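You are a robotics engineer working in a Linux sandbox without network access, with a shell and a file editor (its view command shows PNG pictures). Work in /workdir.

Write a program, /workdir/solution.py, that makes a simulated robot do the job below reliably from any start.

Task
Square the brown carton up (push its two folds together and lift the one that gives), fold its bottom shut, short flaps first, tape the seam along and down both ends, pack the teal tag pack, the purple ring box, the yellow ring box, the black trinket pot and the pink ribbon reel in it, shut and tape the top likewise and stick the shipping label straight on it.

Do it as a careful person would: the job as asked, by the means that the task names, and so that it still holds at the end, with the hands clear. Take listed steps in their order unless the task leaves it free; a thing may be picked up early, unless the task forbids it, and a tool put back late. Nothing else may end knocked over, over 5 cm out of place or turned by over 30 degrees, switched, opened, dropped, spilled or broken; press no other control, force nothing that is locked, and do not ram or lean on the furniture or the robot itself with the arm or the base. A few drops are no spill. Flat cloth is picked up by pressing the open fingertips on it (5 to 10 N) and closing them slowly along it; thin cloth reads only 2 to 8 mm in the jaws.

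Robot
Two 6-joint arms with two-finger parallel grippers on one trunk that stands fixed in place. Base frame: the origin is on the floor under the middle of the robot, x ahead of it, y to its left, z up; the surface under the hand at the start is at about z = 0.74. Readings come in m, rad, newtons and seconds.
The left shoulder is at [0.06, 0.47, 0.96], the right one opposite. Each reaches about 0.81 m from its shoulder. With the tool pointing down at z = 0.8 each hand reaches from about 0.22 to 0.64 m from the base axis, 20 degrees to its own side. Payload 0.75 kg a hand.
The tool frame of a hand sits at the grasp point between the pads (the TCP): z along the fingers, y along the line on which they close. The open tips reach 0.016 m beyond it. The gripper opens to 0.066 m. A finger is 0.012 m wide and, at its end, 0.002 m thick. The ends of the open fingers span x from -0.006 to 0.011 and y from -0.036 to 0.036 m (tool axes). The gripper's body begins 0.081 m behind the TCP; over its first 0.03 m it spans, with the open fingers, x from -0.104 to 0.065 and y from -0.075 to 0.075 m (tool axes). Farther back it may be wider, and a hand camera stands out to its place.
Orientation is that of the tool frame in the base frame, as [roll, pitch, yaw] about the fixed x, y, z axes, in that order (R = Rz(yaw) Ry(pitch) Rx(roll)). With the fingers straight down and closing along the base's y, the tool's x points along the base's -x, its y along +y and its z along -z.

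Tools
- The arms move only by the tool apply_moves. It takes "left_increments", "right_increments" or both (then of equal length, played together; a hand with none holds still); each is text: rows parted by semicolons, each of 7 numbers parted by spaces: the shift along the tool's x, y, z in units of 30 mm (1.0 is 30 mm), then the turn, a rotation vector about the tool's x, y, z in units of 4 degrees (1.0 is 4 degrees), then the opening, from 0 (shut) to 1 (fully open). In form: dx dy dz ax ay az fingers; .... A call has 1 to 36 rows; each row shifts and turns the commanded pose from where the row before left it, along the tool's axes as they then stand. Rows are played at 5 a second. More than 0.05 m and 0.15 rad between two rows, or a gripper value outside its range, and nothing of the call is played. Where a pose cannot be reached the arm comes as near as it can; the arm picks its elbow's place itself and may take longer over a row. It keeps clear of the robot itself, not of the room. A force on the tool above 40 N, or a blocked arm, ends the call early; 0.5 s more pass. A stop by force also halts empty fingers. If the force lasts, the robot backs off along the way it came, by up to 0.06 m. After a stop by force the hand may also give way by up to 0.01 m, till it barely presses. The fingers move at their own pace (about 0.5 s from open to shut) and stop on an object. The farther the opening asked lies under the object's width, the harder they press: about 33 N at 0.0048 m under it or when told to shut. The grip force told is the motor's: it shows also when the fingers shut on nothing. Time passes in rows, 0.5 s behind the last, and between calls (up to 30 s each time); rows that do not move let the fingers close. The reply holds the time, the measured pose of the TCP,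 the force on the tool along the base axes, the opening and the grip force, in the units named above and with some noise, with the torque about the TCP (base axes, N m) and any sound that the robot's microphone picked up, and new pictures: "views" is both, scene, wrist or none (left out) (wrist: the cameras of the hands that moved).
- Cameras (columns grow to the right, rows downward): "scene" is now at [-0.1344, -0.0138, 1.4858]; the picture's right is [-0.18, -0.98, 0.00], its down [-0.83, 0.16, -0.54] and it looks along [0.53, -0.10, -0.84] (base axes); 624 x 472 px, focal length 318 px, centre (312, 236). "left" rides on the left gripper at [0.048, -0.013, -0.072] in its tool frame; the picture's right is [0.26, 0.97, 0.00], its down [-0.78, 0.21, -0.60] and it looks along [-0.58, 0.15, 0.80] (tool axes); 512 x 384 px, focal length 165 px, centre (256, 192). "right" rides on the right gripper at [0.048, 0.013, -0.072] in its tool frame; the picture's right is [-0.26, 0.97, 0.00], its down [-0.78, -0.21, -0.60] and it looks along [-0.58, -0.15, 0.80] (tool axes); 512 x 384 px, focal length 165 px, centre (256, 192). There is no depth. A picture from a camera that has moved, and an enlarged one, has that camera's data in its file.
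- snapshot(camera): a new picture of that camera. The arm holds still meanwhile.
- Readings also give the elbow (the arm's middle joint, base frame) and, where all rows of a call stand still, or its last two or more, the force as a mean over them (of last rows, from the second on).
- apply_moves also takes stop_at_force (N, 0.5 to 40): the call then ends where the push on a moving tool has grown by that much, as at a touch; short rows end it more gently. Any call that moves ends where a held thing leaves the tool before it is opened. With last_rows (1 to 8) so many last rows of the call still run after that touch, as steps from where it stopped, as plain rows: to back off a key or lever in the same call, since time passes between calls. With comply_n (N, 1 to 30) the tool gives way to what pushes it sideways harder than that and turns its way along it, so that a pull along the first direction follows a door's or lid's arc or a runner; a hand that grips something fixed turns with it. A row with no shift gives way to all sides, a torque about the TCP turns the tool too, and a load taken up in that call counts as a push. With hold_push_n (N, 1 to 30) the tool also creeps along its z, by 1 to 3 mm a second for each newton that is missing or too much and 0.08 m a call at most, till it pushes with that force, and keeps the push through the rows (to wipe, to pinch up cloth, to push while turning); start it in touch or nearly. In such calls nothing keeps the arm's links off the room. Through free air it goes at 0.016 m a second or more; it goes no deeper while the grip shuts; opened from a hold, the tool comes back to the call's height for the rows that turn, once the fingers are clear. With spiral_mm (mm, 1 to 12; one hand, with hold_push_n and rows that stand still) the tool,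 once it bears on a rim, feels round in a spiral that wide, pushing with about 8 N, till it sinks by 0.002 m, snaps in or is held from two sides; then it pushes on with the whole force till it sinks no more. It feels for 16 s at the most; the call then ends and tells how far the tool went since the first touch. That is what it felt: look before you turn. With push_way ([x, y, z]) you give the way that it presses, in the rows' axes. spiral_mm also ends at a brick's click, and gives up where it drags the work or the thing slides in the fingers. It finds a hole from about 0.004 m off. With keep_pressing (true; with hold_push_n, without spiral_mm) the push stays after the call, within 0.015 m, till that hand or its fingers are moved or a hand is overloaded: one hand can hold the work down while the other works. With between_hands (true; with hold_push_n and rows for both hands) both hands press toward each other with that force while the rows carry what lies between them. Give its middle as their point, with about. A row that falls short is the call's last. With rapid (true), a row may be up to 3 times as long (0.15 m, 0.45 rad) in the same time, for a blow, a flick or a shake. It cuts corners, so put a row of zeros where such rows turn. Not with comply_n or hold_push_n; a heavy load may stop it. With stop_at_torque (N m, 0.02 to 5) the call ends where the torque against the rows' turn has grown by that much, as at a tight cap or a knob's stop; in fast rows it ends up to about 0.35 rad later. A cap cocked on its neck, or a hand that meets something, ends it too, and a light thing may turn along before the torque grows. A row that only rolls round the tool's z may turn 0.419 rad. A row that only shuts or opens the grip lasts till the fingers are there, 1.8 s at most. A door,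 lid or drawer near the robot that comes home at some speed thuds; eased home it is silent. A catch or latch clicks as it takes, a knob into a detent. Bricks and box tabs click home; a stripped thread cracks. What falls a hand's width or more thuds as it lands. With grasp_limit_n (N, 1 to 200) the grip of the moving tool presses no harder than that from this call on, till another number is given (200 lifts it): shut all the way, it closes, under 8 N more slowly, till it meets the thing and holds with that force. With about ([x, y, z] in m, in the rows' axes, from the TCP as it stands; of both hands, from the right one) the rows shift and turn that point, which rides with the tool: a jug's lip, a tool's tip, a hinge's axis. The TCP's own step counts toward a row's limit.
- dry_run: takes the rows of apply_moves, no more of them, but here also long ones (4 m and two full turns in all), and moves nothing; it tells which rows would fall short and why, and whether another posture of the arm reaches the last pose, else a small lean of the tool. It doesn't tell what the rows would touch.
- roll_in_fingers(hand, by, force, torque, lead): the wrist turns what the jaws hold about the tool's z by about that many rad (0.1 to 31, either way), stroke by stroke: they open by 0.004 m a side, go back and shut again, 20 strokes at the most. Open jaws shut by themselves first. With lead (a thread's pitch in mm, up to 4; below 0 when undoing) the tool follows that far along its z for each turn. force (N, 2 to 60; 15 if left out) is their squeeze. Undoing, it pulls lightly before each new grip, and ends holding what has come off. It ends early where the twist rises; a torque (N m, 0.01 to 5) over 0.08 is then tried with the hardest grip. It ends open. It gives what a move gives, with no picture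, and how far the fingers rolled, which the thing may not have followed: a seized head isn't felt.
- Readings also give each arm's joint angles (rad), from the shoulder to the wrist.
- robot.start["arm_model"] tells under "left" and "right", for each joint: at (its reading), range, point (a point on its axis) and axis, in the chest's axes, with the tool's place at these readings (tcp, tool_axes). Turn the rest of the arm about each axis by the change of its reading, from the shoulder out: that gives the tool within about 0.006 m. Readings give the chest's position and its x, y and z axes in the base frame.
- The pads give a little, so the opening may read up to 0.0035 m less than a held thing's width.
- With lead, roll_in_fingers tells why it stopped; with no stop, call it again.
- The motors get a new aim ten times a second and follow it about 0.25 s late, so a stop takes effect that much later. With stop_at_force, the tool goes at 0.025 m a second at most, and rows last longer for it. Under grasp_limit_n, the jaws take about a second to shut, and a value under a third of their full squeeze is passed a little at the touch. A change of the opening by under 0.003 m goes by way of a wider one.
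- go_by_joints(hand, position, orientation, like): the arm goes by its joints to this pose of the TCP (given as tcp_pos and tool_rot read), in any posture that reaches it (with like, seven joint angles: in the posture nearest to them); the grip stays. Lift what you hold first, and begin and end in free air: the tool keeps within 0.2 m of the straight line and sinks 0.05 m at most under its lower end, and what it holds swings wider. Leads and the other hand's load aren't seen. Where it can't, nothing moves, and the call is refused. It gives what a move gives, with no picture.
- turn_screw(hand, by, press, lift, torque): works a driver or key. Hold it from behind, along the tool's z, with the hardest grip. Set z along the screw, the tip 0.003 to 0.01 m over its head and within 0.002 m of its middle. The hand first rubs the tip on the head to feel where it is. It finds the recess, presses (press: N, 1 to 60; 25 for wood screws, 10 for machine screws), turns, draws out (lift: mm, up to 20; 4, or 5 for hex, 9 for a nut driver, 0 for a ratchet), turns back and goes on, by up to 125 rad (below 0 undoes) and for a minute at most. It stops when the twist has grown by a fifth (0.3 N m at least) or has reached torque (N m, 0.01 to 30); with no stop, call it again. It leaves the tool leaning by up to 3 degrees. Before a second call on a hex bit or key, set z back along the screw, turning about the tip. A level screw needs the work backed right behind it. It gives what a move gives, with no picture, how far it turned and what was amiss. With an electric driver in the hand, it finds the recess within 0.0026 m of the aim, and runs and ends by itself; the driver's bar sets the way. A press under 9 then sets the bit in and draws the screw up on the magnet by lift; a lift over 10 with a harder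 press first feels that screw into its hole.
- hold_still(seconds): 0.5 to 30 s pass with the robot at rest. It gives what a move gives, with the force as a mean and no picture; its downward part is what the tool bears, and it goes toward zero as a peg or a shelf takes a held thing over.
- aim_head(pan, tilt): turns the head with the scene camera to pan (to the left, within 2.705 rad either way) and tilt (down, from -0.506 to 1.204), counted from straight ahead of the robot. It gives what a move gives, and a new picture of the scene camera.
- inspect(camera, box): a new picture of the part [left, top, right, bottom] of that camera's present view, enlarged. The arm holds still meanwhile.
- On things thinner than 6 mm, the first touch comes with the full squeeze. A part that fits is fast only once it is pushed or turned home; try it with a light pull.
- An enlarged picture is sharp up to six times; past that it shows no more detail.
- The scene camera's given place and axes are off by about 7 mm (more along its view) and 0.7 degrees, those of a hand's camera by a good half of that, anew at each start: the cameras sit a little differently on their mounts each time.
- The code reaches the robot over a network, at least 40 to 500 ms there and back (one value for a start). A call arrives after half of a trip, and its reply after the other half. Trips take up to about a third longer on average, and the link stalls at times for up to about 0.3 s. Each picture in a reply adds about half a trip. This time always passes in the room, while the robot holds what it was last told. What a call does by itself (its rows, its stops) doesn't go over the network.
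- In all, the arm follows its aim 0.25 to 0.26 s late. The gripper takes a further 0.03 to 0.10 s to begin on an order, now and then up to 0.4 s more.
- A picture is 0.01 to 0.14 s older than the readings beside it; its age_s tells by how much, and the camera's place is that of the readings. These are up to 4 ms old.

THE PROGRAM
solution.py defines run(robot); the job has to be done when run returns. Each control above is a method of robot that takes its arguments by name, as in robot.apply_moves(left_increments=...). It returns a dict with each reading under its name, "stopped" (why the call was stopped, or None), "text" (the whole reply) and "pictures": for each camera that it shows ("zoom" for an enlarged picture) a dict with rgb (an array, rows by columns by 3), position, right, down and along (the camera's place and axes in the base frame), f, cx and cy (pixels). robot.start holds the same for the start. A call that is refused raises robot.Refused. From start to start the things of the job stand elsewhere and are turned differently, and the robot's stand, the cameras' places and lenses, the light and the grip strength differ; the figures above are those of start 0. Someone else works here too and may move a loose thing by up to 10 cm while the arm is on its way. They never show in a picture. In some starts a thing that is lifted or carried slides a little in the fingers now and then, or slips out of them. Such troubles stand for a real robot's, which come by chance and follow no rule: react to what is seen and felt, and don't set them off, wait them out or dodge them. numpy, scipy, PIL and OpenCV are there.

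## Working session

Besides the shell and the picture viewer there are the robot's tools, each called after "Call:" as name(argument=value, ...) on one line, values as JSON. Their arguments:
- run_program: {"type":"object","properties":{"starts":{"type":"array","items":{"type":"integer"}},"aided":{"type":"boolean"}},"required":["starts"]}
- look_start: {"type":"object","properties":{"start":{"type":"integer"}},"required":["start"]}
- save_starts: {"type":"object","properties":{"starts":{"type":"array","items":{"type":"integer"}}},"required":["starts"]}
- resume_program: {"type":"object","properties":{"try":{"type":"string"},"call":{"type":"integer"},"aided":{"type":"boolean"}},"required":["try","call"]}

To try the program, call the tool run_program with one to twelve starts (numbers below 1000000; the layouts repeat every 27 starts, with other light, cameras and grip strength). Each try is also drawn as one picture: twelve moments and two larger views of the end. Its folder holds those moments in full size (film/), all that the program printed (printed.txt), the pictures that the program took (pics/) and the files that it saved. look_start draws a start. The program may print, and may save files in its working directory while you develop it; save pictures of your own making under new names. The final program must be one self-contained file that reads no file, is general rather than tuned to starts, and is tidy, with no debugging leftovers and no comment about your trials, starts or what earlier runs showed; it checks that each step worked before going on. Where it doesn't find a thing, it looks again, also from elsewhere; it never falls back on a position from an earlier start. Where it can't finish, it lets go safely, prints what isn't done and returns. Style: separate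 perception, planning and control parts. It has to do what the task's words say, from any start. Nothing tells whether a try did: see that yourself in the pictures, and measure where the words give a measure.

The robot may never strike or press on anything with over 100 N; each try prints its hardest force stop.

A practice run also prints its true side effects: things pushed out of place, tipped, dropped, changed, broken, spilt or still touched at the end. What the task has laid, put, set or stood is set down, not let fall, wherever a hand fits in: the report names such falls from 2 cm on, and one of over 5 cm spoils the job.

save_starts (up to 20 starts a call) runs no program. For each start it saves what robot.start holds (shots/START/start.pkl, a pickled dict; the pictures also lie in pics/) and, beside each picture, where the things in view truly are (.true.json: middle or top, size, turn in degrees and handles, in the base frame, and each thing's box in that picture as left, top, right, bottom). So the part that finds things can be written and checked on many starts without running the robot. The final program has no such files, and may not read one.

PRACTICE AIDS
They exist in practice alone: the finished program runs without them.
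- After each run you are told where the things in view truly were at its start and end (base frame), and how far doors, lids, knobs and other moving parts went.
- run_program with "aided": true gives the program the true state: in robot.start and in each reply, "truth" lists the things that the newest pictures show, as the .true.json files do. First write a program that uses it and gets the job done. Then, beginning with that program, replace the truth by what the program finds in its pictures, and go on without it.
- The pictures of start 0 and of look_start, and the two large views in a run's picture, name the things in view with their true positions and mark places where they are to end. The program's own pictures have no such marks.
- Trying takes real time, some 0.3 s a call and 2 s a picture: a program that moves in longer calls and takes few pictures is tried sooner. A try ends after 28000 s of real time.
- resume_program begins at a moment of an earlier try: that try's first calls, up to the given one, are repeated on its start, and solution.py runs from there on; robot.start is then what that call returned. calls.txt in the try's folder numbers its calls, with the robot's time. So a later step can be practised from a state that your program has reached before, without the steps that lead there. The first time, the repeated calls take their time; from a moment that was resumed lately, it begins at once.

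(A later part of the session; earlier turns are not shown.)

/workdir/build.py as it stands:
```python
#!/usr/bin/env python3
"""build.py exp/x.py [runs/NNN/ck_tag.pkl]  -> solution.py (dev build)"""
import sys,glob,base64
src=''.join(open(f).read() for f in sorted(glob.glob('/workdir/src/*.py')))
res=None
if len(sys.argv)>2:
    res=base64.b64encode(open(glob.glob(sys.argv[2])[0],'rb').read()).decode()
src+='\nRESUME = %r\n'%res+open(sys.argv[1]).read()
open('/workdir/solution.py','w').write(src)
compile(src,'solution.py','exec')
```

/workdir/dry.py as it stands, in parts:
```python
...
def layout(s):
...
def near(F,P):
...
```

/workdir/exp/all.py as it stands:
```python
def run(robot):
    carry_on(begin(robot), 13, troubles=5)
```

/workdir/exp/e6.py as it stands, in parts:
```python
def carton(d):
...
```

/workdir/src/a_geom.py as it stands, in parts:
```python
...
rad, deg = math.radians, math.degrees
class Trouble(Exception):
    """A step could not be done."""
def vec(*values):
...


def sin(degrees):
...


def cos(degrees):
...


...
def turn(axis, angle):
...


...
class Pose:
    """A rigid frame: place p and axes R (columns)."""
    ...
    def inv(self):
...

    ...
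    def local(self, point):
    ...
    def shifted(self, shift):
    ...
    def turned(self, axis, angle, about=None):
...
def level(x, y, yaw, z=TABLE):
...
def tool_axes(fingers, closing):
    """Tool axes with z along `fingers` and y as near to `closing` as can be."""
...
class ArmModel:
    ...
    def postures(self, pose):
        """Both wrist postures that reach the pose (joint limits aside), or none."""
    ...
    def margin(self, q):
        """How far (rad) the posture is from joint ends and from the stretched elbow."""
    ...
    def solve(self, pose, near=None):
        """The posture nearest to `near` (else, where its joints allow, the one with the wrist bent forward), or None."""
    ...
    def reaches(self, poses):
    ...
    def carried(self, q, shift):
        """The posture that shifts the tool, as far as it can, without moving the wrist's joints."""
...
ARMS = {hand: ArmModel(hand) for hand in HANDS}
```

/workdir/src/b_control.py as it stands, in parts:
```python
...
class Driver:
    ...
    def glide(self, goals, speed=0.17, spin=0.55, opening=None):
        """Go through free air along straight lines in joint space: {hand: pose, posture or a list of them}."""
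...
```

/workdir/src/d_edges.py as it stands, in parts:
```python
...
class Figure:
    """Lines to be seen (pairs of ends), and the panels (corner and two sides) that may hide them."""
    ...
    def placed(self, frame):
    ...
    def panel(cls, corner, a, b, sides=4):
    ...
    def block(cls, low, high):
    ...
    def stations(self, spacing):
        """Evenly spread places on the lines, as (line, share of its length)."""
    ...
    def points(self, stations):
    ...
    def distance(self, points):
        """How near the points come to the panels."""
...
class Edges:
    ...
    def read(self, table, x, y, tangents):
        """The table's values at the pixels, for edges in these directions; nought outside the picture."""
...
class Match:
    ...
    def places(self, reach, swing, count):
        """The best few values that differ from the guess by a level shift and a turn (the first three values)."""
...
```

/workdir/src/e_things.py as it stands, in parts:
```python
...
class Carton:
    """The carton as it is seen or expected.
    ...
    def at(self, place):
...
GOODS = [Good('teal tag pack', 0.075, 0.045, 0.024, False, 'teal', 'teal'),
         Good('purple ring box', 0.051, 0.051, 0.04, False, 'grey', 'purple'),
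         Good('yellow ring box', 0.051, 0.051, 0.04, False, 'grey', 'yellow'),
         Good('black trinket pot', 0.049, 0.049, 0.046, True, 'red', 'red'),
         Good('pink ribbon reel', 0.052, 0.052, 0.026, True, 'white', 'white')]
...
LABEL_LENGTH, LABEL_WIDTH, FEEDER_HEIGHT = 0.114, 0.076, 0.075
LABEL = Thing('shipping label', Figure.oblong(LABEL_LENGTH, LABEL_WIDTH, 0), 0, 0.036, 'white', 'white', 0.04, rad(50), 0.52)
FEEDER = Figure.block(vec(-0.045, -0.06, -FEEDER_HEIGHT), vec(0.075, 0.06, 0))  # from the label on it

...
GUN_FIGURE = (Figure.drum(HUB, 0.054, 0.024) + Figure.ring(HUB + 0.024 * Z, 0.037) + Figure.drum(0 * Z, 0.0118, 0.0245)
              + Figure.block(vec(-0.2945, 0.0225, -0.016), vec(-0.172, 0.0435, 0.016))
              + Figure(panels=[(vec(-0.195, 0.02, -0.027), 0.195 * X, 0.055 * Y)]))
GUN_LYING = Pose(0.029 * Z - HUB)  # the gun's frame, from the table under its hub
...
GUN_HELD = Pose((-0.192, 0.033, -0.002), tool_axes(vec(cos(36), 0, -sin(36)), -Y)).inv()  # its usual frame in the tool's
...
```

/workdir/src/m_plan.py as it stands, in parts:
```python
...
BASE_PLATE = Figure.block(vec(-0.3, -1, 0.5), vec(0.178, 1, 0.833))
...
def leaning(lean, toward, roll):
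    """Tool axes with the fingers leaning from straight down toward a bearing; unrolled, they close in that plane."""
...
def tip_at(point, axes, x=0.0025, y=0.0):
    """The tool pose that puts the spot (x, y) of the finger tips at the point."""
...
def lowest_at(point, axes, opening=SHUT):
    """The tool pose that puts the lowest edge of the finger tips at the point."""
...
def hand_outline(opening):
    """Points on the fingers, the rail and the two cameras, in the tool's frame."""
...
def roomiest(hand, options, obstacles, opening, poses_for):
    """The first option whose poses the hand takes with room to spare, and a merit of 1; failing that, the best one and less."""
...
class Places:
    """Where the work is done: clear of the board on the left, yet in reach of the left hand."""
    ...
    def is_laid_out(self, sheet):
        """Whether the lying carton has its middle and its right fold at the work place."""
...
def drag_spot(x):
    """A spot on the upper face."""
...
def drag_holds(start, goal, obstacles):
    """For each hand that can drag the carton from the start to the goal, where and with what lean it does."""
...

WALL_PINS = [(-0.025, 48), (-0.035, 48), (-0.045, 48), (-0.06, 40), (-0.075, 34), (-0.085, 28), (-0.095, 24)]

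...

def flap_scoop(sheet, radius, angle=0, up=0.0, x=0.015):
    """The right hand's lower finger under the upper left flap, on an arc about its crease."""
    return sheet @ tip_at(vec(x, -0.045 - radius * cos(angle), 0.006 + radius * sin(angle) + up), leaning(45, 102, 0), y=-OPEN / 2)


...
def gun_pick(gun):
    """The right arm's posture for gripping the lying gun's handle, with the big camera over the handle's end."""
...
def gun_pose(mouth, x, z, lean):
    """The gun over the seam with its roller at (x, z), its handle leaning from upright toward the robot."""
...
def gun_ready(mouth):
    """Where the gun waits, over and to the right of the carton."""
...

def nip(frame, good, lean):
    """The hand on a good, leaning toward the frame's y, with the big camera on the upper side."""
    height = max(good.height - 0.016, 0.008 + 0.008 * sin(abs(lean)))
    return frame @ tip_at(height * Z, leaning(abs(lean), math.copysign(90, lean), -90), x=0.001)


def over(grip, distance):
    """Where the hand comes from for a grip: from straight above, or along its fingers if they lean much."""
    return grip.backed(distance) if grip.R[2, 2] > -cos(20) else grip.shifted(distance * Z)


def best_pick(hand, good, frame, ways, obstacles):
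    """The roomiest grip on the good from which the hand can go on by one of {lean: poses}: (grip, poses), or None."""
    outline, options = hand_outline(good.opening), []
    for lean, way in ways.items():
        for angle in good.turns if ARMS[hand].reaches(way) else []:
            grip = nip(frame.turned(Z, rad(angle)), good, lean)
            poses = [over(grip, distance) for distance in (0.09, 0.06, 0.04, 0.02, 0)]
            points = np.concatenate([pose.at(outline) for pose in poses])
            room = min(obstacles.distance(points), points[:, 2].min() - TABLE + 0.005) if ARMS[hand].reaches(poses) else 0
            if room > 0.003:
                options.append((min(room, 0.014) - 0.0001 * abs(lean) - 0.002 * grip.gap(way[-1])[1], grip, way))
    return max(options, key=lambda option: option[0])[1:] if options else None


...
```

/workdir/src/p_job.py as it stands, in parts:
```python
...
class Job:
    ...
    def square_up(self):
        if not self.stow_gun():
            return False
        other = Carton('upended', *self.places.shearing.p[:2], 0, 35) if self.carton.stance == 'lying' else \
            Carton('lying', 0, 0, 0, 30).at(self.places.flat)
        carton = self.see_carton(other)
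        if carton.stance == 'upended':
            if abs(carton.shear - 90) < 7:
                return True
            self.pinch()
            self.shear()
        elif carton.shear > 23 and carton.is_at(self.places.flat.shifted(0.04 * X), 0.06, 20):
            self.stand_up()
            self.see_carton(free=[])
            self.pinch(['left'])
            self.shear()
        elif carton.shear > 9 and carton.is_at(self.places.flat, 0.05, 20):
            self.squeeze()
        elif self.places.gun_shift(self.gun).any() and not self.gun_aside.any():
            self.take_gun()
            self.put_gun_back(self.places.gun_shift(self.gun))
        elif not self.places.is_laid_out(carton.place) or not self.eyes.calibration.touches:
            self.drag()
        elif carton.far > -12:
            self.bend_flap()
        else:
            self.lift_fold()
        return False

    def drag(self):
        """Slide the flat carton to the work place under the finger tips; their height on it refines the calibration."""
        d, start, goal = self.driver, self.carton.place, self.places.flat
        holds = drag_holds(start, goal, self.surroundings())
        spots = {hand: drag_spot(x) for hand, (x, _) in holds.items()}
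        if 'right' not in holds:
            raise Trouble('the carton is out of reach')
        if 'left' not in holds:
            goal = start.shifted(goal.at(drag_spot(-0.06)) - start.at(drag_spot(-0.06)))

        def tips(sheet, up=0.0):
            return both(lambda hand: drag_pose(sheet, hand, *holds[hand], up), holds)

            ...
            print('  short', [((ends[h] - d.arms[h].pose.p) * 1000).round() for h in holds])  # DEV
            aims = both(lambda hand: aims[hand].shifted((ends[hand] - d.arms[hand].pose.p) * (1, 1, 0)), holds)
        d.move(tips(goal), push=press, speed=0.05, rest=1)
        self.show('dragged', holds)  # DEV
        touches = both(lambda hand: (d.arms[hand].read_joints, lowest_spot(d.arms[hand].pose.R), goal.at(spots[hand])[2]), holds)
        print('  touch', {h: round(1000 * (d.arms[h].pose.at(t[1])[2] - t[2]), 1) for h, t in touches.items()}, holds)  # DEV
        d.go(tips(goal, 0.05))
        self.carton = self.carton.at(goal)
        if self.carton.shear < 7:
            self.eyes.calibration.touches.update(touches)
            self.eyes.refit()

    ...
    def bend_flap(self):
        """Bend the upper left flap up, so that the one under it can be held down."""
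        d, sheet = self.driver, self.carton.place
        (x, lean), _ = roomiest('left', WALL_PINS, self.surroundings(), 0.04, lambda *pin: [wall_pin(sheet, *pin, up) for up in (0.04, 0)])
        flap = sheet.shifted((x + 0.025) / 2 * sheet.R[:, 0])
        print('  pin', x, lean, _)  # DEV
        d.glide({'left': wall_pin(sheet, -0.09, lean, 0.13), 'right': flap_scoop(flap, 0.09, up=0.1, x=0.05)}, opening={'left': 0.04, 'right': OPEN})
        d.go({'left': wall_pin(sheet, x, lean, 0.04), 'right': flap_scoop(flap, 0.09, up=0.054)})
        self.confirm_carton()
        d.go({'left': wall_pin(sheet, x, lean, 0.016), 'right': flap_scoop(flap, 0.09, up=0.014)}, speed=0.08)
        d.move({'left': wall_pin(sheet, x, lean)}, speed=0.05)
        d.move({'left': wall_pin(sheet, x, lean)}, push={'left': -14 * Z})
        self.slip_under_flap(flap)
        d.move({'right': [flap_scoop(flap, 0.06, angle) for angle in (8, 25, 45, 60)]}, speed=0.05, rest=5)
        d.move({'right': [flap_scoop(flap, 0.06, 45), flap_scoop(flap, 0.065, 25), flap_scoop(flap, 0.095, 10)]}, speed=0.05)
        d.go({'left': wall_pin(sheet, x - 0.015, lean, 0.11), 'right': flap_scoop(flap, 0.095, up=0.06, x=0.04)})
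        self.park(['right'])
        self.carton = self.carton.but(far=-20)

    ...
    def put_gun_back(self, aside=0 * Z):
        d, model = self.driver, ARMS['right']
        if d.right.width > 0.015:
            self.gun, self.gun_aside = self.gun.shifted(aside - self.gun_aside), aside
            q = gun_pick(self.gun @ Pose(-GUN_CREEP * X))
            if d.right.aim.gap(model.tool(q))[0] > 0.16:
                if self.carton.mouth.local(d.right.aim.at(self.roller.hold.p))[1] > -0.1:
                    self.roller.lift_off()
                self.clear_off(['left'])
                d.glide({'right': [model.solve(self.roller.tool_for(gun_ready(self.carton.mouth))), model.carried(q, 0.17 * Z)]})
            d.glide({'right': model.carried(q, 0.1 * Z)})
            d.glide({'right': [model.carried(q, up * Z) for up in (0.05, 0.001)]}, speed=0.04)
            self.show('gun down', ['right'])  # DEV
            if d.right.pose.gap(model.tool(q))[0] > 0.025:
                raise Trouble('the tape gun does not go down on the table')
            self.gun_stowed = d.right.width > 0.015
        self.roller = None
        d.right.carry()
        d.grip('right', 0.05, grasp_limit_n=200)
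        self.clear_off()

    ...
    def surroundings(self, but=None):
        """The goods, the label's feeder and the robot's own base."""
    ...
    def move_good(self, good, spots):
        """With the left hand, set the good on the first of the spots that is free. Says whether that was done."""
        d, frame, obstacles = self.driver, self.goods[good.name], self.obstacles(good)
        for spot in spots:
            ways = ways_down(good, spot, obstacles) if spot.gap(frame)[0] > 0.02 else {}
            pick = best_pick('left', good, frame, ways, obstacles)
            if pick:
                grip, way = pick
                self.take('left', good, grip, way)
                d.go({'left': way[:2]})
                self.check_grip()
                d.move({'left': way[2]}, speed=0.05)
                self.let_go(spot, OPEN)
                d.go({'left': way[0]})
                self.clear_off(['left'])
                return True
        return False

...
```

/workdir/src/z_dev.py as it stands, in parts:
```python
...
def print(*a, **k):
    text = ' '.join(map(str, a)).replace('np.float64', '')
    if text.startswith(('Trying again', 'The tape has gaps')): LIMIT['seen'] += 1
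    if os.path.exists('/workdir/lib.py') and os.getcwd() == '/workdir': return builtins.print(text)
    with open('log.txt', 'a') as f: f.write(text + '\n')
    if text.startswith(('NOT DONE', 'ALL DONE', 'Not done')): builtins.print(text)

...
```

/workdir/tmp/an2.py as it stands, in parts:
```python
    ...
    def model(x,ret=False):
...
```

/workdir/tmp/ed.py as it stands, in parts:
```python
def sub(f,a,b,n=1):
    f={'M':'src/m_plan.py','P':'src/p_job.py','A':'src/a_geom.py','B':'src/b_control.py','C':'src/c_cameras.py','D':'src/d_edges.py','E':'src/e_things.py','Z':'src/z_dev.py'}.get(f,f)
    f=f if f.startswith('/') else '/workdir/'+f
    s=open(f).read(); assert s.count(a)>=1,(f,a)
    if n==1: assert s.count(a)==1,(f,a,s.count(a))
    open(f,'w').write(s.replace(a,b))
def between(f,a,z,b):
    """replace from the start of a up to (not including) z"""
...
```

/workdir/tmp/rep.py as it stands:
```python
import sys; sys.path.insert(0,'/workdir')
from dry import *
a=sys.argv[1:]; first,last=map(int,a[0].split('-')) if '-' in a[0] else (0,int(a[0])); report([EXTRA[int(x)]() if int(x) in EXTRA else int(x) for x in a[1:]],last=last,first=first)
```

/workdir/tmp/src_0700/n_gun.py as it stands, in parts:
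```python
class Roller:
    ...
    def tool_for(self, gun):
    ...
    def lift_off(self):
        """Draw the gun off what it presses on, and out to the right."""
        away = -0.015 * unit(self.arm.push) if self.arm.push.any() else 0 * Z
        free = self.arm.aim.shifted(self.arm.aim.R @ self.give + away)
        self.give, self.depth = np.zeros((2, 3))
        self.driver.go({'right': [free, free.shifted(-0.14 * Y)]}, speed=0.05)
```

```bash
cd /workdir; python3 - <<'EOF'
import sys; sys.path.insert(0,'tmp'); from ed import *
between('M',"WALL_PINS = [","def flap_scoop",'''WALL_PINS = [(-0.025, 0.008, 48), (-0.035, 0.008, 48), (-0.095, 0.004, 36), (-0.095, -0.003, 30)]  # x, y and lean


def wall_pin(sheet, x, y, lean, up=0.0):
    """The left hand on the upper left wall."""
    return sheet @ lowest_at(drag_spot(x) + vec(0, y, up), leaning(lean, 25, -90), 0.04)


''')
s=open('src/p_job.py').read()
s=s.replace("(x, lean), _ = roomiest('left', WALL_PINS","(x, y, lean), _ = roomiest('left', WALL_PINS").replace("wall_pin(sheet, x, lean","wall_pin(sheet, x, y, lean").replace("wall_pin(sheet, -0.09, lean","wall_pin(sheet, -0.09, y, lean").replace("wall_pin(sheet, x - 0.015, lean","wall_pin(sheet, x - 0.015, y, lean")
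open('src/p_job.py','w').write(s)
sub('P',"elif not self.places.is_laid_out(carton.place) or not self.eyes.calibration.touches:",
"elif not self.places.is_laid_out(carton.place) or set(self.drag_holds()) - set(self.eyes.calibration.touches):")
sub('P',"        holds = drag_holds(start, goal, self.surroundings())\n","        holds = self.drag_holds()\n")
sub('P',"    def drag(self):","""    def drag_holds(self):
        return drag_holds(self.carton.place, self.places.flat, self.surroundings())

    def drag(self):""")
sub('P',"        if self.carton.shear < 7:\n","        if self.carton.shear <= 9:\n")
sub('src/n_gun.py',"free.shifted(-0.14 * Y)","free.shifted(vec(0, -0.14, 0.04))")
EOF
(timeout 570 python3 tmp/rep.py 13 17 14 15 16 18 19 > tmp/r1.txt 2>&1 &) ; timeout 570 python3 tmp/rep.py 13 20 21 23 24 25 26 > tmp/r2.txt 2>&1; sleep 8; cut -c1-200 tmp/r1.txt | uniq | sed 's/np.float64//g'| tail -50; cut -c1-200 tmp/r2.txt | uniq| sed 's/np.float64//g'|tail -50
```

```text
  touch {'right': (0.0)} {'right': (0.11, 15)}
  touch {'left': (0.0), 'right': (0.0)} {'left': (-0.08, 36), 'right': (0.11, 15)}
  pin -0.095 36 1
17 edge -0.038 t 1348
  touch {'left': (0.0), 'right': (-0.0)} {'left': (-0.08, 28), 'right': (0.11, 15)}
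  pin -0.025 48 1
14 edge 0.048 t 1358
  touch {'left': (0.0), 'right': (-0.0)} {'left': (-0.06, 28), 'right': (0.11, 15)}
  pin -0.025 48 1
15 edge 0.023 t 1365
  touch {'right': (0.0)} {'right': (0.11, 15)}
  touch {'left': (-0.0), 'right': (0.0)} {'left': (-0.06, 28), 'right': (0.11, 15)}
  pin -0.025 48 1
16 edge 0.012 t 1374
  touch {'left': (-0.0), 'right': (-0.0)} {'left': (-0.06, 28), 'right': (0.11, 15)}
  pin -0.025 48 1
18 edge 0.011 t 1326
Trying again, as the tape gun is out of reach.
NOT DONE square the carton up
19 edge 0.107 t 369
drag:lyin CARTON gun 0.001  starts [14, 16, 17]
bend_flap:lyin r plate 0.008 rail line254 starts [17]
lift_fold:lyin l plate 0.007 rail line278 starts [17]
squeeze:lyin l joint 0.068 [-58.  63.  45.   3.  54.  32.] starts [17]
squeeze:lyin l goods 0.004 cube line294 starts [14, 17]
stand_up:lyin r plate 0.009 rail line307 starts [17]
pinch:upen l carton 0.009 finger line337 starts [17]
swing left q4 0.000 [ -64.   27.   83. -120.  -17.  123.] starts [17, 14, 15, 16, 18]
swing right q4 0.000 [ -9. -21. 139. -50. -17. -13.] starts [17, 14, 15, 16, 18, 19]
carry:on e l q4 0.162  starts [17]
move_good/take:upri l feeder 0.008 finger line774 starts [17]
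tape/put_gun_back:upri GUN plate 0.000 line529 k12/68 [ 0.178 -0.365  0.826] starts [17]
stick_label/take_label:upri l feeder 0.000 finger line860 starts [18, 14, 15, 16, 17]
crease_short_flaps:upen hands 0.008 line434 starts [14, 15, 16, 18]
tape/take_gun:upen r q4 0.051  starts [14, 15, 16, 18]
tape/put_gun_back:upen r q4 0.060  starts [14, 15, 16, 18]
crease_short_flaps:upri hands 0.008 line434 starts [14, 15, 16, 18]
tape/take_gun:upri r q4 0.051  starts [14, 15, 16, 18]
tape/put_gun_back:upri r q4 0.060  starts [14, 15, 16, 18]
take_gun:lyin r q4 0.074  starts [19]
withdraw/put_gun_back:lyin r q4 0.063  starts [19]
  touch {'right': (-0.0)} {'right': (0.11, 15)}
  touch {'left': (0.0), 'right': (0.0)} {'left': (-0.095, 28), 'right': (0.11, 15)}
  pin -0.095 30 0.8572735533030618
20 edge -0.040 t 1316
  touch {'left': (0.0), 'right': (0.0)} {'left': (-0.06, 28), 'right': (0.11, 15)}
  pin -0.025 48 1
Trying again, as no hand can get at the teal tag pack.
NOT DONE pack the teal tag pack
21 edge 0.062 t 688
  touch {'left': (0.0), 'right': (0.0)} {'left': (-0.06, 36), 'right': (0.11, 15)}
  pin -0.025 48 1
23 edge 0.012 t 1354
  touch {'left': (0.0), 'right': (0.0)} {'left': (-0.06, 28), 'right': (0.11, 15)}
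  pin -0.025 48 1
24 edge 0.112 t 1415
  touch {'left': (0.0), 'right': (0.0)} {'left': (-0.06, 36), 'right': (0.11, 15)}
  pin -0.025 48 1
25 edge 0.058 t 1388
  touch {'left': (0.0), 'right': (0.0)} {'left': (-0.08, 36), 'right': (0.11, 15)}
  pin -0.025 48 1
26 edge 0.061 t 1384
drag:lyin l joint 0.054 [-55.  64.  45.  -3.  43.   7.] starts [20]
drag:lyin l goods 0.011 finger line214 starts [20, 26]
bend_flap:lyin r plate 0.007 rail line254 starts [20]
bend_flap:lyin l goods 0.009 cube line249 starts [20]
lift_fold:lyin l plate 0.007 rail line278 starts [20]
squeeze:lyin l goods 0.005 cube line294 starts [20, 21]
squeeze:lyin l joint 0.064 [-59.  63.  45.   3.  54.  31.] starts [20]
stand_up:lyin r plate 0.008 rail line307 starts [20]
pinch:upen l carton 0.009 finger line337 starts [20]
swing left q4 0.000 [ -65.   27.   83. -120.  -17.  123.] starts [20, 21, 23, 24, 25, 26]
swing right q4 0.000 [ -9. -21. 139. -51. -17. -13.] starts [20, 21, 23, 24, 25, 26]
carry:on e l q4 0.158  starts [20]
tape/put_gun_back:upri GUN plate 0.000 line529 k9/68 [ 0.178 -0.396  0.814] starts [20]
stick_label/take_label:upri l feeder 0.000 finger line860 starts [20, 23, 24, 26, 25]
crease_short_flaps:upen hands 0.008 line434 starts [21, 23, 24, 25, 26]
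tape/take_gun:upen r q4 0.009  starts [24, 21, 26, 25, 23]
tape/put_gun_back:upen r q4 0.026  starts [21, 26, 25, 24, 23]
drag:lyin CARTON card 0.001  starts [23, 26, 25]
crease_short_flaps:upri hands 0.008 line434 starts [23, 24, 25, 26]
tape/take_gun:upri r q4 0.023  starts [26, 25, 24, 23]
tape/put_gun_back:upri r q4 0.027  starts [26, 25, 24, 23]
take_gun:lyin r q4 0.078  starts [24]
put_gun_back:lyin r q4 0.017  starts [24]
drag:lyin CARTON gun 0.000  starts [26, 25]
move_good/take:upri l goods 0.011 finger line774 starts [26, 25]
move_good/take:upri l feeder 0.011 finger line774 starts [25]
```

```bash
cd /workdir; grep -h "^  tape (\|^  tape \[" runs/08[24]_start*/log.txt | head -0; for f in runs/082_start*/log.txt runs/084_start{1,5,10}/log.txt; do echo $f $(grep -m1 -E "^  tape \[" $f); done; cat > tmp/t1.py <<'EOF'
import sys; sys.path.insert(0,'/workdir')
from dry import *
M=ARMS['right']
for yaw in (-15,0,15):
  print('yaw',yaw,'cols x .40..0.66')
  for y in np.arange(-.30,-.661,-.03):
    row=[]
    for x in np.arange(.40,.661,.02):
        try: q=gun_pick(level(x,y,rad(yaw))); row.append('%4.2f/%+.1f'%(M.margin(q),q[4]))
        except Trouble: row.append('   ---   ')
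    print('%.2f'%y,*row)
EOF
python3 tmp/t1.py
```

```text
runs/082_start0/log.txt tape [ 0.541 -0.537 0.74 ] -0 q0.57 c0.42 err [ 6. -1.]
runs/082_start12/log.txt tape [ 0.513 -0.516 0.74 ] -0 q0.57 c0.38 err [-6. 0.]
runs/082_start13/log.txt tape [ 0.509 -0.531 0.74 ] -1 q0.56 c0.37 err [-3. 3.]
runs/082_start2/log.txt tape [ 0.515 -0.506 0.74 ] -6 q0.56 c0.38 err [-5. -3.]
runs/082_start3/log.txt tape [ 0.512 -0.502 0.74 ] 6 q0.55 c0.39 err [-5. -5.]
runs/082_start4/log.txt tape [ 0.52 -0.424 0.74 ] 3 q0.56 c0.37 err [5. 5.]
runs/082_start6/log.txt tape [ 0.565 -0.482 0.74 ] -1 q0.58 c0.38 err [4. 3.]
runs/082_start7/log.txt tape [ 0.567 -0.409 0.74 ] -2 q0.56 c0.39 err [-4. 0.]
runs/082_start8/log.txt tape [ 0.504 -0.439 0.74 ] -1 q0.59 c0.38 err [-7. -4.]
runs/082_start9/log.txt tape [ 0.534 -0.431 0.74 ] -2 q0.55 c0.41 err [2. 4.]
runs/084_start1/log.txt tape [ 0.58 -0.428 0.74 ] -2 q0.55 c0.38 err [10. 3.]
runs/084_start5/log.txt tape [ 0.523 -0.435 0.74 ] 0 q0.58 c0.40 err [ 9. -5.]
runs/084_start10/log.txt tape [ 0.46 -0.585 0.74 ] -1 q0.56 c0.39 err [-1. 0.]
yaw -15 cols x .40..0.66
-0.30 0.50/+0.5 0.52/+0.6 0.57/+0.6 0.62/+0.6 0.68/+0.5 0.72/+0.5 0.69/+0.5 0.67/+0.5 0.64/+0.5 0.61/+0.5 0.58/+0.5 0.54/+0.5 0.51/+0.5 0.47/+0.5
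-0.33 0.49/+0.3 0.50/+0.4 0.50/+0.5 0.55/+0.5 0.60/+0.5 0.66/+0.5 0.72/+0.5 0.69/+0.5 0.66/+0.4 0.63/+0.4 0.60/+0.4 0.57/+0.4 0.53/+0.4 0.50/+0.4
-0.36 0.43/+0.3 0.49/+0.3 0.50/+0.3 0.50/+0.4 0.54/+0.5 0.60/+0.5 0.67/+0.5 0.72/+0.4 0.69/+0.4 0.66/+0.4 0.63/+0.4 0.59/+0.4 0.56/+0.4 0.52/+0.4
-0.39 0.38/+0.2 0.44/+0.2 0.50/+0.2 0.50/+0.3 0.50/+0.4 0.55/+0.5 0.62/+0.4 0.69/+0.4 0.71/+0.4 0.68/+0.4 0.64/+0.3 0.61/+0.3 0.57/+0.3 0.54/+0.3
-0.42 0.34/+0.2 0.41/+0.2 0.48/+0.2 0.50/+0.2 0.50/+0.3 0.51/+0.5 0.58/+0.4 0.65/+0.4 0.72/+0.4 0.69/+0.3 0.66/+0.3 0.62/+0.3 0.59/+0.3 0.55/+0.3
-0.45 0.31/+0.1 0.38/+0.1 0.45/+0.1 0.50/+0.2 0.50/+0.2 0.50/+0.4 0.50/+0.4 0.56/+0.4 0.64/+0.3 0.70/+0.3 0.67/+0.3 0.63/+0.3 0.60/+0.2 0.56/+0.2
-0.48 0.30/+0.1 0.37/+0.1 0.44/+0.1 0.51/+0.1 0.50/+0.2 0.51/+0.2 0.50/+0.3 0.56/+0.2 0.55/+0.3 0.54/+0.3 0.66/+0.2 0.64/+0.2 0.60/+0.2 0.56/+0.2
-0.51 0.31/+0.0 0.38/+0.0 0.45/+0.1 0.50/+0.1 0.51/+0.1 0.51/+0.1 0.62/+0.1 0.58/+0.1 0.56/+0.2 0.55/+0.2 0.54/+0.2 0.62/+0.2 0.60/+0.2 0.56/+0.1
-0.54 0.19/+0.0    ---    0.45/+0.0 0.50/+0.0 0.55/+0.0 0.54/+0.0 0.66/+0.0 0.67/+0.1 0.59/+0.1 0.54/+0.1 0.52/+0.1 0.50/+0.1 0.60/+0.1 0.56/+0.1
-0.57 0.37/+0.1 0.44/+0.1 0.49/+0.1 0.52/+0.0 0.58/+0.0 0.64/+0.0 0.31/+0.0 0.49/+0.0 0.40/+0.0 0.70/+0.0 0.66/+0.0 0.63/+0.0 0.58/+0.1 0.55/+0.1
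-0.60 0.42/+0.1 0.48/+0.1 0.50/+0.1 0.53/+0.1 0.59/+0.1 0.62/+0.1 0.62/+0.1 0.65/+0.1 0.72/+0.0 0.69/+0.0 0.65/+0.0 0.46/+0.0 0.22/+0.0 0.45/+0.0
-0.63 0.48/+0.1 0.51/+0.1 0.50/+0.2 0.50/+0.2 0.54/+0.2 0.50/+0.2 0.58/+0.1 0.57/+0.1 0.56/+0.1 0.57/+0.1 0.59/+0.1 0.60/+0.1 0.56/+0.1 0.52/+0.0
-0.66 0.50/+0.2 0.50/+0.3 0.50/+0.4 0.52/+0.4 0.51/+0.3 0.52/+0.3 0.55/+0.2 0.52/+0.2 0.50/+0.2 0.57/+0.2 0.61/+0.1 0.57/+0.1 0.54/+0.1 0.50/+0.1
yaw 0 cols x .40..0.66
-0.30 0.48/+0.2 0.50/+0.2 0.50/+0.3 0.50/+0.4 0.55/+0.4 0.61/+0.4 0.68/+0.4 0.71/+0.3 0.68/+0.3 0.65/+0.3 0.62/+0.3 0.59/+0.2 0.55/+0.2 0.51/+0.2
-0.33 0.42/+0.2 0.48/+0.2 0.50/+0.2 0.50/+0.3 0.50/+0.4 0.51/+0.4 0.54/+0.4 0.58/+0.3 0.64/+0.3 0.67/+0.3 0.64/+0.2 0.61/+0.2 0.57/+0.2 0.53/+0.2
-0.36 0.37/+0.1 0.44/+0.1 0.50/+0.1 0.51/+0.1 0.51/+0.2 0.55/+0.2 0.56/+0.2 0.51/+0.2 0.52/+0.2 0.55/+0.2 0.58/+0.2 0.62/+0.2 0.59/+0.1 0.55/+0.1
-0.39 0.34/+0.1 0.40/+0.1 0.47/+0.1 0.51/+0.1 0.52/+0.1 0.59/+0.1 0.52/+0.1 0.57/+0.1 0.64/+0.1 0.55/+0.1 0.62/+0.1 0.55/+0.1 0.60/+0.1 0.56/+0.1
-0.42 0.32/+0.0 0.38/+0.0 0.46/+0.1 0.50/+0.0 0.54/+0.0 0.55/+0.1 0.65/+0.0 0.72/+0.0 0.66/+0.0 0.71/+0.0 0.65/+0.0 0.64/+0.0 0.60/+0.0 0.56/+0.1
-0.45 0.06/+0.0 0.38/+0.0 0.34/+0.0 0.49/+0.0 0.55/+0.0 0.40/+0.0 0.66/+0.0 0.42/+0.0 0.75/+0.0 0.48/+0.0 0.68/+0.0 0.39/+0.0 0.60/+0.0 0.50/+0.0
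-0.48 0.32/+0.1 0.39/+0.1 0.46/+0.1 0.51/+0.1 0.54/+0.1 0.53/+0.1 0.61/+0.1 0.71/+0.1 0.57/+0.1 0.70/+0.1 0.57/+0.1 0.64/+0.1 0.60/+0.1 0.56/+0.1
-0.51 0.35/+0.1 0.42/+0.1 0.48/+0.1 0.51/+0.1 0.51/+0.2 0.52/+0.2 0.55/+0.2 0.58/+0.2 0.52/+0.2 0.56/+0.2 0.50/+0.2 0.55/+0.2 0.59/+0.1 0.55/+0.1
-0.54 0.39/+0.2 0.45/+0.2 0.51/+0.2 0.50/+0.2 0.51/+0.3 0.54/+0.3 0.54/+0.3 0.54/+0.3 0.50/+0.3 0.58/+0.2 0.65/+0.2 0.62/+0.2 0.58/+0.2 0.54/+0.1
-0.57 0.44/+0.2 0.50/+0.2 0.51/+0.2 0.50/+0.3 0.52/+0.4 0.58/+0.4 0.62/+0.4 0.66/+0.3 0.70/+0.3 0.67/+0.3 0.63/+0.2 0.60/+0.2 0.56/+0.2 0.53/+0.2
-0.60 0.51/+0.2 0.50/+0.3 0.50/+0.4 0.52/+0.5 0.58/+0.4 0.64/+0.4 0.70/+0.4 0.70/+0.3 0.67/+0.3 0.64/+0.3 0.61/+0.3 0.58/+0.3 0.54/+0.2 0.51/+0.2
-0.63 0.50/+0.4 0.50/+0.5 0.54/+0.5 0.59/+0.5 0.64/+0.4 0.70/+0.4 0.70/+0.4 0.68/+0.4 0.65/+0.3 0.62/+0.3 0.59/+0.3 0.55/+0.3 0.52/+0.3 0.48/+0.3
-0.66 0.54/+0.6 0.58/+0.5 0.62/+0.5 0.67/+0.5 0.72/+0.5 0.70/+0.4 0.67/+0.4 0.65/+0.4 0.62/+0.4 0.59/+0.4 0.56/+0.3 0.52/+0.3 0.49/+0.3 0.45/+0.3
yaw 15 cols x .40..0.66
-0.30 0.44/+0.1 0.51/+0.1 0.51/+0.1 0.56/+0.1 0.57/+0.1 0.57/+0.1 0.60/+0.0 0.70/+0.0 0.70/+0.0 0.25/+0.0 0.30/+0.0 0.45/+0.0 0.56/+0.0 0.52/+0.0
-0.33 0.40/+0.0 0.46/+0.0 0.50/+0.0 0.44/+0.0    ---    0.67/+0.0 0.53/+0.0 0.75/+0.0 0.72/+0.0 0.63/+0.1 0.57/+0.1 0.53/+0.1 0.57/+0.1 0.53/+0.1
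-0.36 0.37/+0.0 0.43/+0.0 0.49/+0.0 0.52/+0.0 0.53/+0.1 0.63/+0.1 0.64/+0.1 0.58/+0.1 0.54/+0.1 0.52/+0.1 0.51/+0.1 0.61/+0.1 0.57/+0.1 0.54/+0.1
-0.39 0.35/+0.1 0.42/+0.1 0.50/+0.1 0.50/+0.1 0.54/+0.1 0.52/+0.2 0.51/+0.2 0.58/+0.2 0.57/+0.2 0.56/+0.2 0.63/+0.2 0.61/+0.2 0.58/+0.2 0.54/+0.2
-0.42 0.35/+0.1 0.42/+0.1 0.49/+0.1 0.50/+0.1 0.50/+0.3 0.55/+0.3 0.54/+0.3 0.53/+0.3 0.57/+0.3 0.68/+0.3 0.65/+0.2 0.61/+0.2 0.58/+0.2 0.54/+0.2
-0.45 0.37/+0.2 0.44/+0.2 0.51/+0.2 0.51/+0.2 0.50/+0.3 0.54/+0.4 0.60/+0.4 0.67/+0.4 0.71/+0.3 0.67/+0.3 0.64/+0.3 0.61/+0.3 0.57/+0.2 0.53/+0.2
-0.48 0.40/+0.2 0.46/+0.2 0.50/+0.2 0.51/+0.3 0.50/+0.5 0.57/+0.4 0.64/+0.4 0.71/+0.4 0.69/+0.4 0.66/+0.3 0.63/+0.3 0.60/+0.3 0.56/+0.3 0.52/+0.3
-0.51 0.44/+0.2 0.50/+0.3 0.50/+0.3 0.50/+0.4 0.55/+0.5 0.61/+0.5 0.68/+0.4 0.71/+0.4 0.68/+0.4 0.65/+0.4 0.62/+0.3 0.58/+0.3 0.54/+0.3 0.50/+0.3
-0.54 0.49/+0.3 0.50/+0.3 0.50/+0.5 0.54/+0.5 0.60/+0.5 0.66/+0.5 0.72/+0.5 0.69/+0.4 0.66/+0.4 0.63/+0.4 0.60/+0.4 0.56/+0.4 0.52/+0.4 0.48/+0.4
-0.57 0.50/+0.4 0.50/+0.6 0.55/+0.6 0.61/+0.5 0.67/+0.5 0.72/+0.5 0.69/+0.5 0.67/+0.5 0.64/+0.5 0.60/+0.4 0.57/+0.4 0.54/+0.4 0.50/+0.4 0.46/+0.4
-0.60 0.54/+0.6 0.58/+0.6 0.63/+0.6 0.68/+0.6 0.71/+0.5 0.69/+0.5 0.66/+0.5 0.64/+0.5 0.61/+0.5 0.58/+0.5 0.54/+0.5 0.51/+0.5 0.47/+0.5 0.43/+0.5
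-0.63 0.63/+0.6 0.67/+0.6 0.72/+0.6 0.70/+0.6 0.68/+0.6 0.66/+0.6 0.63/+0.6 0.60/+0.5 0.57/+0.5 0.54/+0.5 0.51/+0.5 0.47/+0.5 0.44/+0.5 0.40/+0.5
-0.66 0.72/+0.7 0.70/+0.7 0.68/+0.6 0.66/+0.6 0.64/+0.6 0.62/+0.6 0.59/+0.6 0.57/+0.6 0.54/+0.6 0.51/+0.6 0.47/+0.6 0.44/+0.6 0.40/+0.6 0.36/+0.6
```

```bash
cd /workdir; python3 - <<'EOF'
import sys; sys.path.insert(0,'tmp'); from ed import *
between('M',"    options = [(min(model.margin(q), 0.5) - 0.002 * slope","    if not options:\n        raise Trouble('the tape gun is out of reach')",
'''    options = []
    for slope, askew in itertools.product(range(52, 72), (0, 2, -2)):
        grip = Pose((-0.188, 0.033, 0.003), turn(Z, rad(askew)) @ tool_axes(vec(cos(slope), 0, -sin(slope)), -Y))
        options += [(min(model.margin(q), 0.5) - 0.002 * slope - 0.08 * abs(askew) + 0.05 * (q[4] > 0), q)
                    for q in model.postures(gun @ GUN_LYING @ grip) if model.margin(q) > 0]
''')
EOF
cat > tmp/t1.py <<'EOF'
import sys; sys.path.insert(0,'/workdir')
from dry import *
M=ARMS['right']
worst=9
for yaw in (-20,-10,0,10,20):
  for y in np.arange(-.30,-.661,-.013):
    for x in np.arange(.40,.661,.03):
        worst=min(worst,M.margin(gun_pick(level(x,y,rad(yaw)))))
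print(worst)
for y in (-.10,-.137):
  mouth=Carton('upright',.385,y,0).mouth
  tool=lambda g:g@GUN_HELD.inv()
  ready=M.solve(tool(gun_ready(mouth)))
  q=ready
  for g in (gun_pose(mouth,.145,.025,20),gun_pose(mouth,0,.0155,30),gun_pose(mouth,-.1,.0155,50),gun_pose(mouth,-.1245,-.048,56),gun_pose(mouth,-.165,-.02,52),gun_pose(mouth,-.165,.02,52).shifted(-.14*Y)): q=M.solve(tool(g),q)
  print(np.degrees(q).round(),np.degrees(ready).round())
  for s in np.linspace(0,1,11):
    G=M.tool(q+(ready-q)*s)@GUN_HELD; F=GUN_FIGURE.placed(G); pts=F.points(F.stations(.015)); print(round(s,1),G.p.round(3),round(near(BASE_PLATE,pts)[0],3))
L=layout(21); g=GOODS[0]; f=L['goods'][g.name]; print(f.p,L['label'].p,deg(L['label'].yaw),{k[:4]:f.p.round(3) for k,f in L['goods'].items()})
EOF
python3 tmp/t1.py
```

```text
0.16352804137516141
[131. -32. 152. -64.  74.  50.] [ 15.  -6. 101.  35.  61. -92.]
0.0 [ 0.22  -0.24   0.853] 0.035
0.1 [ 0.234 -0.293  0.843] 0.043
0.2 [ 0.231 -0.333  0.836] 0.039
0.3 [ 0.22  -0.355  0.831] 0.028
0.4 [ 0.21  -0.359  0.827] 0.019
0.5 [ 0.208 -0.347  0.824] 0.019
0.6 [ 0.221 -0.324  0.824] 0.031
0.7 [ 0.253 -0.296  0.829] 0.062
0.8 [ 0.305 -0.271  0.84 ] 0.114
0.9 [ 0.378 -0.259  0.861] 0.189
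1.0 [ 0.465 -0.27   0.894] 0.282
[142. -39. 156. -59.  84.  52.] [  9.  -8. 103.  37.  64. -98.]
0.0 [ 0.22  -0.277  0.854] 0.035
0.1 [ 0.229 -0.339  0.846] 0.04
0.2 [ 0.218 -0.384  0.842] 0.029
0.3 [ 0.197 -0.407  0.839] 0.011
0.4 [ 0.179 -0.407  0.836] 0.0
0.5 [ 0.172 -0.389  0.834] 0.0
0.6 [ 0.184 -0.357  0.832] 0.0
0.7 [ 0.219 -0.322  0.834] 0.026
0.8 [ 0.28  -0.293  0.843] 0.088
0.9 [ 0.365 -0.284  0.862] 0.176
1.0 [ 0.465 -0.307  0.894] 0.282
[0.54  0.162 0.748] [0.638 0.165 0.815] 4.0 {'teal': array([0.54 , 0.162, 0.748]), 'purp': array([0.369, 0.212, 0.748]), 'yell': array([0.369, 0.112, 0.748]), 'blac': array([0.456, 0.212, 0.748]), 'pink': array([0.456, 0.112, 0.748])}
```

```bash
cd /workdir; python3 - <<'EOF'
import sys; sys.path.insert(0,'tmp'); from ed import *
sub('P',"""                d.glide({'right': [model.solve(self.roller.tool_for(gun_ready(self.carton.mouth))), model.carried(q, 0.17 * Z)]})
""","""                ready = model.solve(self.roller.tool_for(gun_ready(self.carton.mouth)))
                d.glide({'right': [model.carried((d.right.posture + ready) / 2, 0.05 * (X + Z)), ready, model.carried(q, 0.17 * Z)]})
""")
sub('E',"FEEDER = Figure.block(vec(-0.045, -0.06, -FEEDER_HEIGHT), vec(0.075, 0.06, 0))  # from the label on it",
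"""FEEDER = (Figure.block(vec(-0.045, -0.06, -FEEDER_HEIGHT), vec(0.075, 0.06, 0))  # from the label on it
          + Figure.panel(vec(-LABEL_LENGTH, -LABEL_WIDTH, 0) / 2, LABEL_LENGTH * X, LABEL_WIDTH * Y))""")
between('M',"def nip(","def over(",'''def nip(frame, good, lean, cant=0):
    """The hand on a good, leaning toward the frame's y, with the big camera on the upper side; canted, one finger is the lower."""
    height = max(good.height - 0.016, 0.008 + 0.008 * sin(abs(lean)), 0.005 + 0.03 * sin(abs(cant)))
    return frame @ tip_at(height * Z, turn(Y, rad(cant)) @ leaning(abs(lean), math.copysign(90, lean), -90), x=0.001)


''')
sub('M',"def best_pick(hand, good, frame, ways, obstacles):","def best_pick(hand, good, frame, ways, obstacles, cants=(0,)):")
sub('M',"        for angle in good.turns if ARMS[hand].reaches(way) else []:\n            grip = nip(frame.turned(Z, rad(angle)), good, lean)",
"        for angle, cant in itertools.product(good.turns, cants) if ARMS[hand].reaches(way) else []:\n            grip = nip(frame.turned(Z, rad(angle)), good, lean, cant)")
sub('M',"- 0.0001 * abs(lean) - 0.002","- 0.0001 * abs(lean) - 0.0003 * abs(cant) - 0.002")
EOF
cat > tmp/t1.py <<'EOF'
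import sys; sys.path.insert(0,'/workdir')
from dry import *
for s in (21,6,7,25,26,1,17,18,16,4,5,8,19,24):
    L=layout(s); g=GOODS[0]; f=L['goods'][g.name]; P=Places(L['board']); carton=Carton('upright',0,0,0,90,-55,-30,-55,-35).at(P.packing)
    obs=sum((o.body.placed(L['goods'][o.name]) for o in GOODS[1:]),BASE_PLATE+FEEDER.placed(L['label'])+carton.figure)
    out=[]
    for lean in (-17,-25,-38,-50):
        row=[]
        for cant in (0,7,13,-7,-13):
            best=-1
            for a in g.turns:
                grip=nip(f.turned(Z,rad(a)),g,lean,cant); poses=[over(grip,d) for d in (.09,.06,.04,.02,0)]
                if ARMS['left'].reaches(poses): best=max(best,obs.distance(np.concatenate([p.at(hand_outline(g.opening)) for p in poses]))*1000)
            row.append(round(best))
        out.append(row)
    print(s,(L['label'].local(f.p)*1000).round()[:2],out)
EOF
python3 tmp/t1.py; sed -n '/^class Figure/,/^class Edges/p' src/d_edges.py | head -90
```

```text
21 [-98.   4.] [[0, 0, 5, 0, 1], [1, 0, 0, 1, 0], [0, 0, 0, 1, 1], [1, 0, 0, 0, 1]]
6 [-120.  -38.] [[12, 2, 14, 7, 1], [11, 3, 1, 3, 0], [7, 1, 0, 4, 1], [6, 0, 0, 4, 1]]
7 [-120.   20.] [[10, 17, 14, 7, 1], [11, 4, 10, 3, 0], [8, 4, 4, 4, 1], [9, 9, 5, 4, 1]]
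25 [-114.   39.] [[4, 3, 14, 7, 1], [10, 2, 3, 4, 0], [6, 2, 1, 4, 1], [9, 5, 0, 4, 1]]
26 [-107.   70.] [[9, 2, 15, 7, 1], [11, 6, 1, 3, 1], [8, 3, 0, 4, 2], [9, 11, 8, 4, 1]]
1 [-97.  91.] [[10, 1, 14, 7, 1], [11, 9, 7, 3, 0], [8, 13, 17, 4, 1], [9, 12, 14, 4, 1]]
17 [-108.   52.] [[8, 0, -1, 7, 1], [6, 0, 1, 3, 0], [8, 3, 1, 4, 1], [7, 1, 1, 4, 1]]
18 [-160.   54.] [[15, 22, 23, 7, 1], [11, 18, 24, 3, 0], [8, 13, 18, 4, 1], [9, 12, 14, 4, 1]]
16 [-147.  -30.] [[15, 19, 14, 7, 1], [11, 18, 8, 3, 0], [8, 13, 9, 4, 1], [9, 12, 10, 4, 1]]
4 [-128.   78.] [[24, 20, 15, 17, 1], [21, 17, 15, 3, 1], [8, 13, 15, 4, 2], [9, 12, 14, 4, 1]]
5 [-104.  -27.] [[1, 5, 9, 5, 1], [1, 7, 9, 3, 0], [0, 0, 5, 4, 1], [1, 0, 0, 4, 1]]
8 [-105.   38.] [[3, 3, 9, 6, 1], [2, 2, 7, 3, 0], [8, 2, 5, 3, 1], [9, 5, 1, 4, 1]]
19 [-104.   59.] [[5, 12, 15, 7, 1], [5, 11, 10, 3, 0], [8, 2, 0, 3, 1], [6, 1, 1, 4, 1]]
24 [-134.    8.] [[24, 18, 14, 16, 1], [21, 15, 10, 3, 0], [8, 5, 5, 4, 1], [9, 6, 1, 4, 1]]
class Figure:
    """Lines to be seen (pairs of ends), and the panels (corner and two sides) that may hide them."""

    def __init__(self, lines=(), panels=()):
        self.lines, self.panels = np.reshape(lines, (-1, 2, 3)), np.reshape(panels, (-1, 3, 3))

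    def __add__(self, other):
        return Figure(np.r_[self.lines, other.lines], np.r_[self.panels, other.panels])

    def placed(self, frame):
        return Figure(frame.at(self.lines), self.panels @ frame.R.T + np.outer((1, 0, 0), frame.p))

    @classmethod
    def panel(cls, corner, a, b, sides=4):
        ends = [corner, corner + b, corner + a + b, corner + a, corner]
        return cls(list(zip(ends, ends[1:]))[:sides], [corner, a, b])

    @classmethod
    def oblong(cls, length, width, height):
        return cls(cls.panel(vec(-length / 2, -width / 2, height), length * X, width * Y).lines)

    @classmethod
    def block(cls, low, high):
        sides, figure = np.diag(high - low), cls()
        for k in range(3):
            a, b = sides[k - 1], sides[k - 2]
            figure += cls.panel(low, a, b, sides=0) + cls.panel(high, -a, -b, sides=0)
            figure += cls([(corner, corner + sides[k]) for corner in (low, low + a, low + b, low + a + b)])
        return figure

    @classmethod
    def loop(cls, corners):
        return cls(list(zip(corners, np.roll(corners, -1, 0))))

    @classmethod
    def ring(cls, centre, radius):
        return cls.loop([centre + radius * heading(rad(angle)) for angle in range(0, 360, 15)])

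    @classmethod
    def drum(cls, centre, radius, half):
        low, high = cls.ring(centre - half * Z, radius), cls.ring(centre + half * Z, radius)
        return low + high + cls(panels=[(a, b - a, 2 * half * Z) for a, b in low.lines])

    def stations(self, spacing):
        """Evenly spread places on the lines, as (line, share of its length)."""
        counts = np.maximum(1, np.round(np.linalg.norm(self.lines[:, 1] - self.lines[:, 0], axis=1) / spacing))
        return np.repeat(np.arange(len(counts)), counts.astype(int)), np.concatenate([(np.arange(n) + 0.5) / n for n in counts])

    def points(self, stations):
        line, share = stations
        return self.lines[line, 0] + share[:, None] * (self.lines[line, 1] - self.lines[line, 0])

    def hides(self, points, eye):
        corner, a, b = self.panels.transpose(1, 0, 2)
        normal = np.cross(a, b)
        normal /= np.linalg.norm(normal, axis=1, keepdims=True)
        front, behind = ((eye - corner) * normal).sum(1), ((corner - points[:, None]) * normal).sum(2)
        through = (front * behind > 0) & (np.abs(behind) > 0.0025)
        hit = eye + (points - eye)[:, None] * (front / np.where(through, front + behind, 1))[..., None] - corner
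        for side in (a, b):
            through &= np.abs((hit * side).sum(2) / (side * side).sum(1) - 0.5) < 0.51
        return through.any(1)

    def distance(self, points):
        """How near the points come to the panels."""
        corner, a, b = self.panels.transpose(1, 0, 2)
        off = points[:, None] - corner
        for side in (a, b):
            off = off - side * np.clip((off * side).sum(2) / (side * side).sum(1), 0, 1)[..., None]
        return np.linalg.norm(off, axis=2).min()


class Edges:
```

```bash
cd /workdir; python3 - <<'EOF'
import sys; sys.path.insert(0,'tmp'); from ed import *
sub('P',"""            pick = best_pick('left', good, frame, ways, obstacles)
""","""            pick = best_pick('left', good, frame, ways, obstacles)
            if not pick and not best_pick('left', good, frame, ways, FEEDER.placed(self.label)):
                pick = best_pick('left', good, frame, ways, obstacles, cants=(7, -7, 13, -13))
""")
EOF
(timeout 570 python3 tmp/rep.py 13 19 21 > tmp/r1.txt 2>&1 &) ; timeout 570 python3 tmp/rep.py 6-11 20 5 8 25 > tmp/r2.txt 2>&1; sleep 45; cut -c1-200 tmp/r1.txt | uniq | sed 's/np.float64//g'| grep -v -E "q4|touch|pin " |tail -50; cut -c1-200 tmp/r2.txt | uniq| sed 's/np.float64//g'| grep -v q4|tail -50
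```

```text
20 edge -0.040 t 533
5 edge 0.112 t 616
8 edge 0.109 t 619
25 edge 0.058 t 621
fold:upri r carton 0.012 finger line474 starts [20]
move_good/take:upri l feeder 0.005 finger line777 starts [5, 25, 8]
move_good/take:upri l goods 0.007 finger line777 starts [5, 8, 25]
crease_short_flaps:upri hands 0.008 line434 starts [5, 8, 25]
```

```bash
cd /workdir; sleep 20; cut -c1-200 tmp/r1.txt | uniq | sed 's/np.float64//g'| grep -v -E "q4|touch|pin " |tail -30; cp -r src tmp/src_0805; ./build.py exp/all.py; pgrep -f rep.py
```

```text
19 edge 0.107 t 1427
21 edge 0.062 t 1391
crease_short_flaps:upen hands 0.008 line434 starts [19, 21]
move_good/take:upri l feeder 0.005 finger line777 starts [21, 19]
move_good/take:upri l goods 0.008 finger line777 starts [19]
crease_short_flaps:upri hands 0.008 line434 starts [19, 21]
stick_label/take_label:upri l feeder 0.000 finger line865 starts [19, 21]
squeeze:lyin l goods 0.011 cube line294 starts [21]
```

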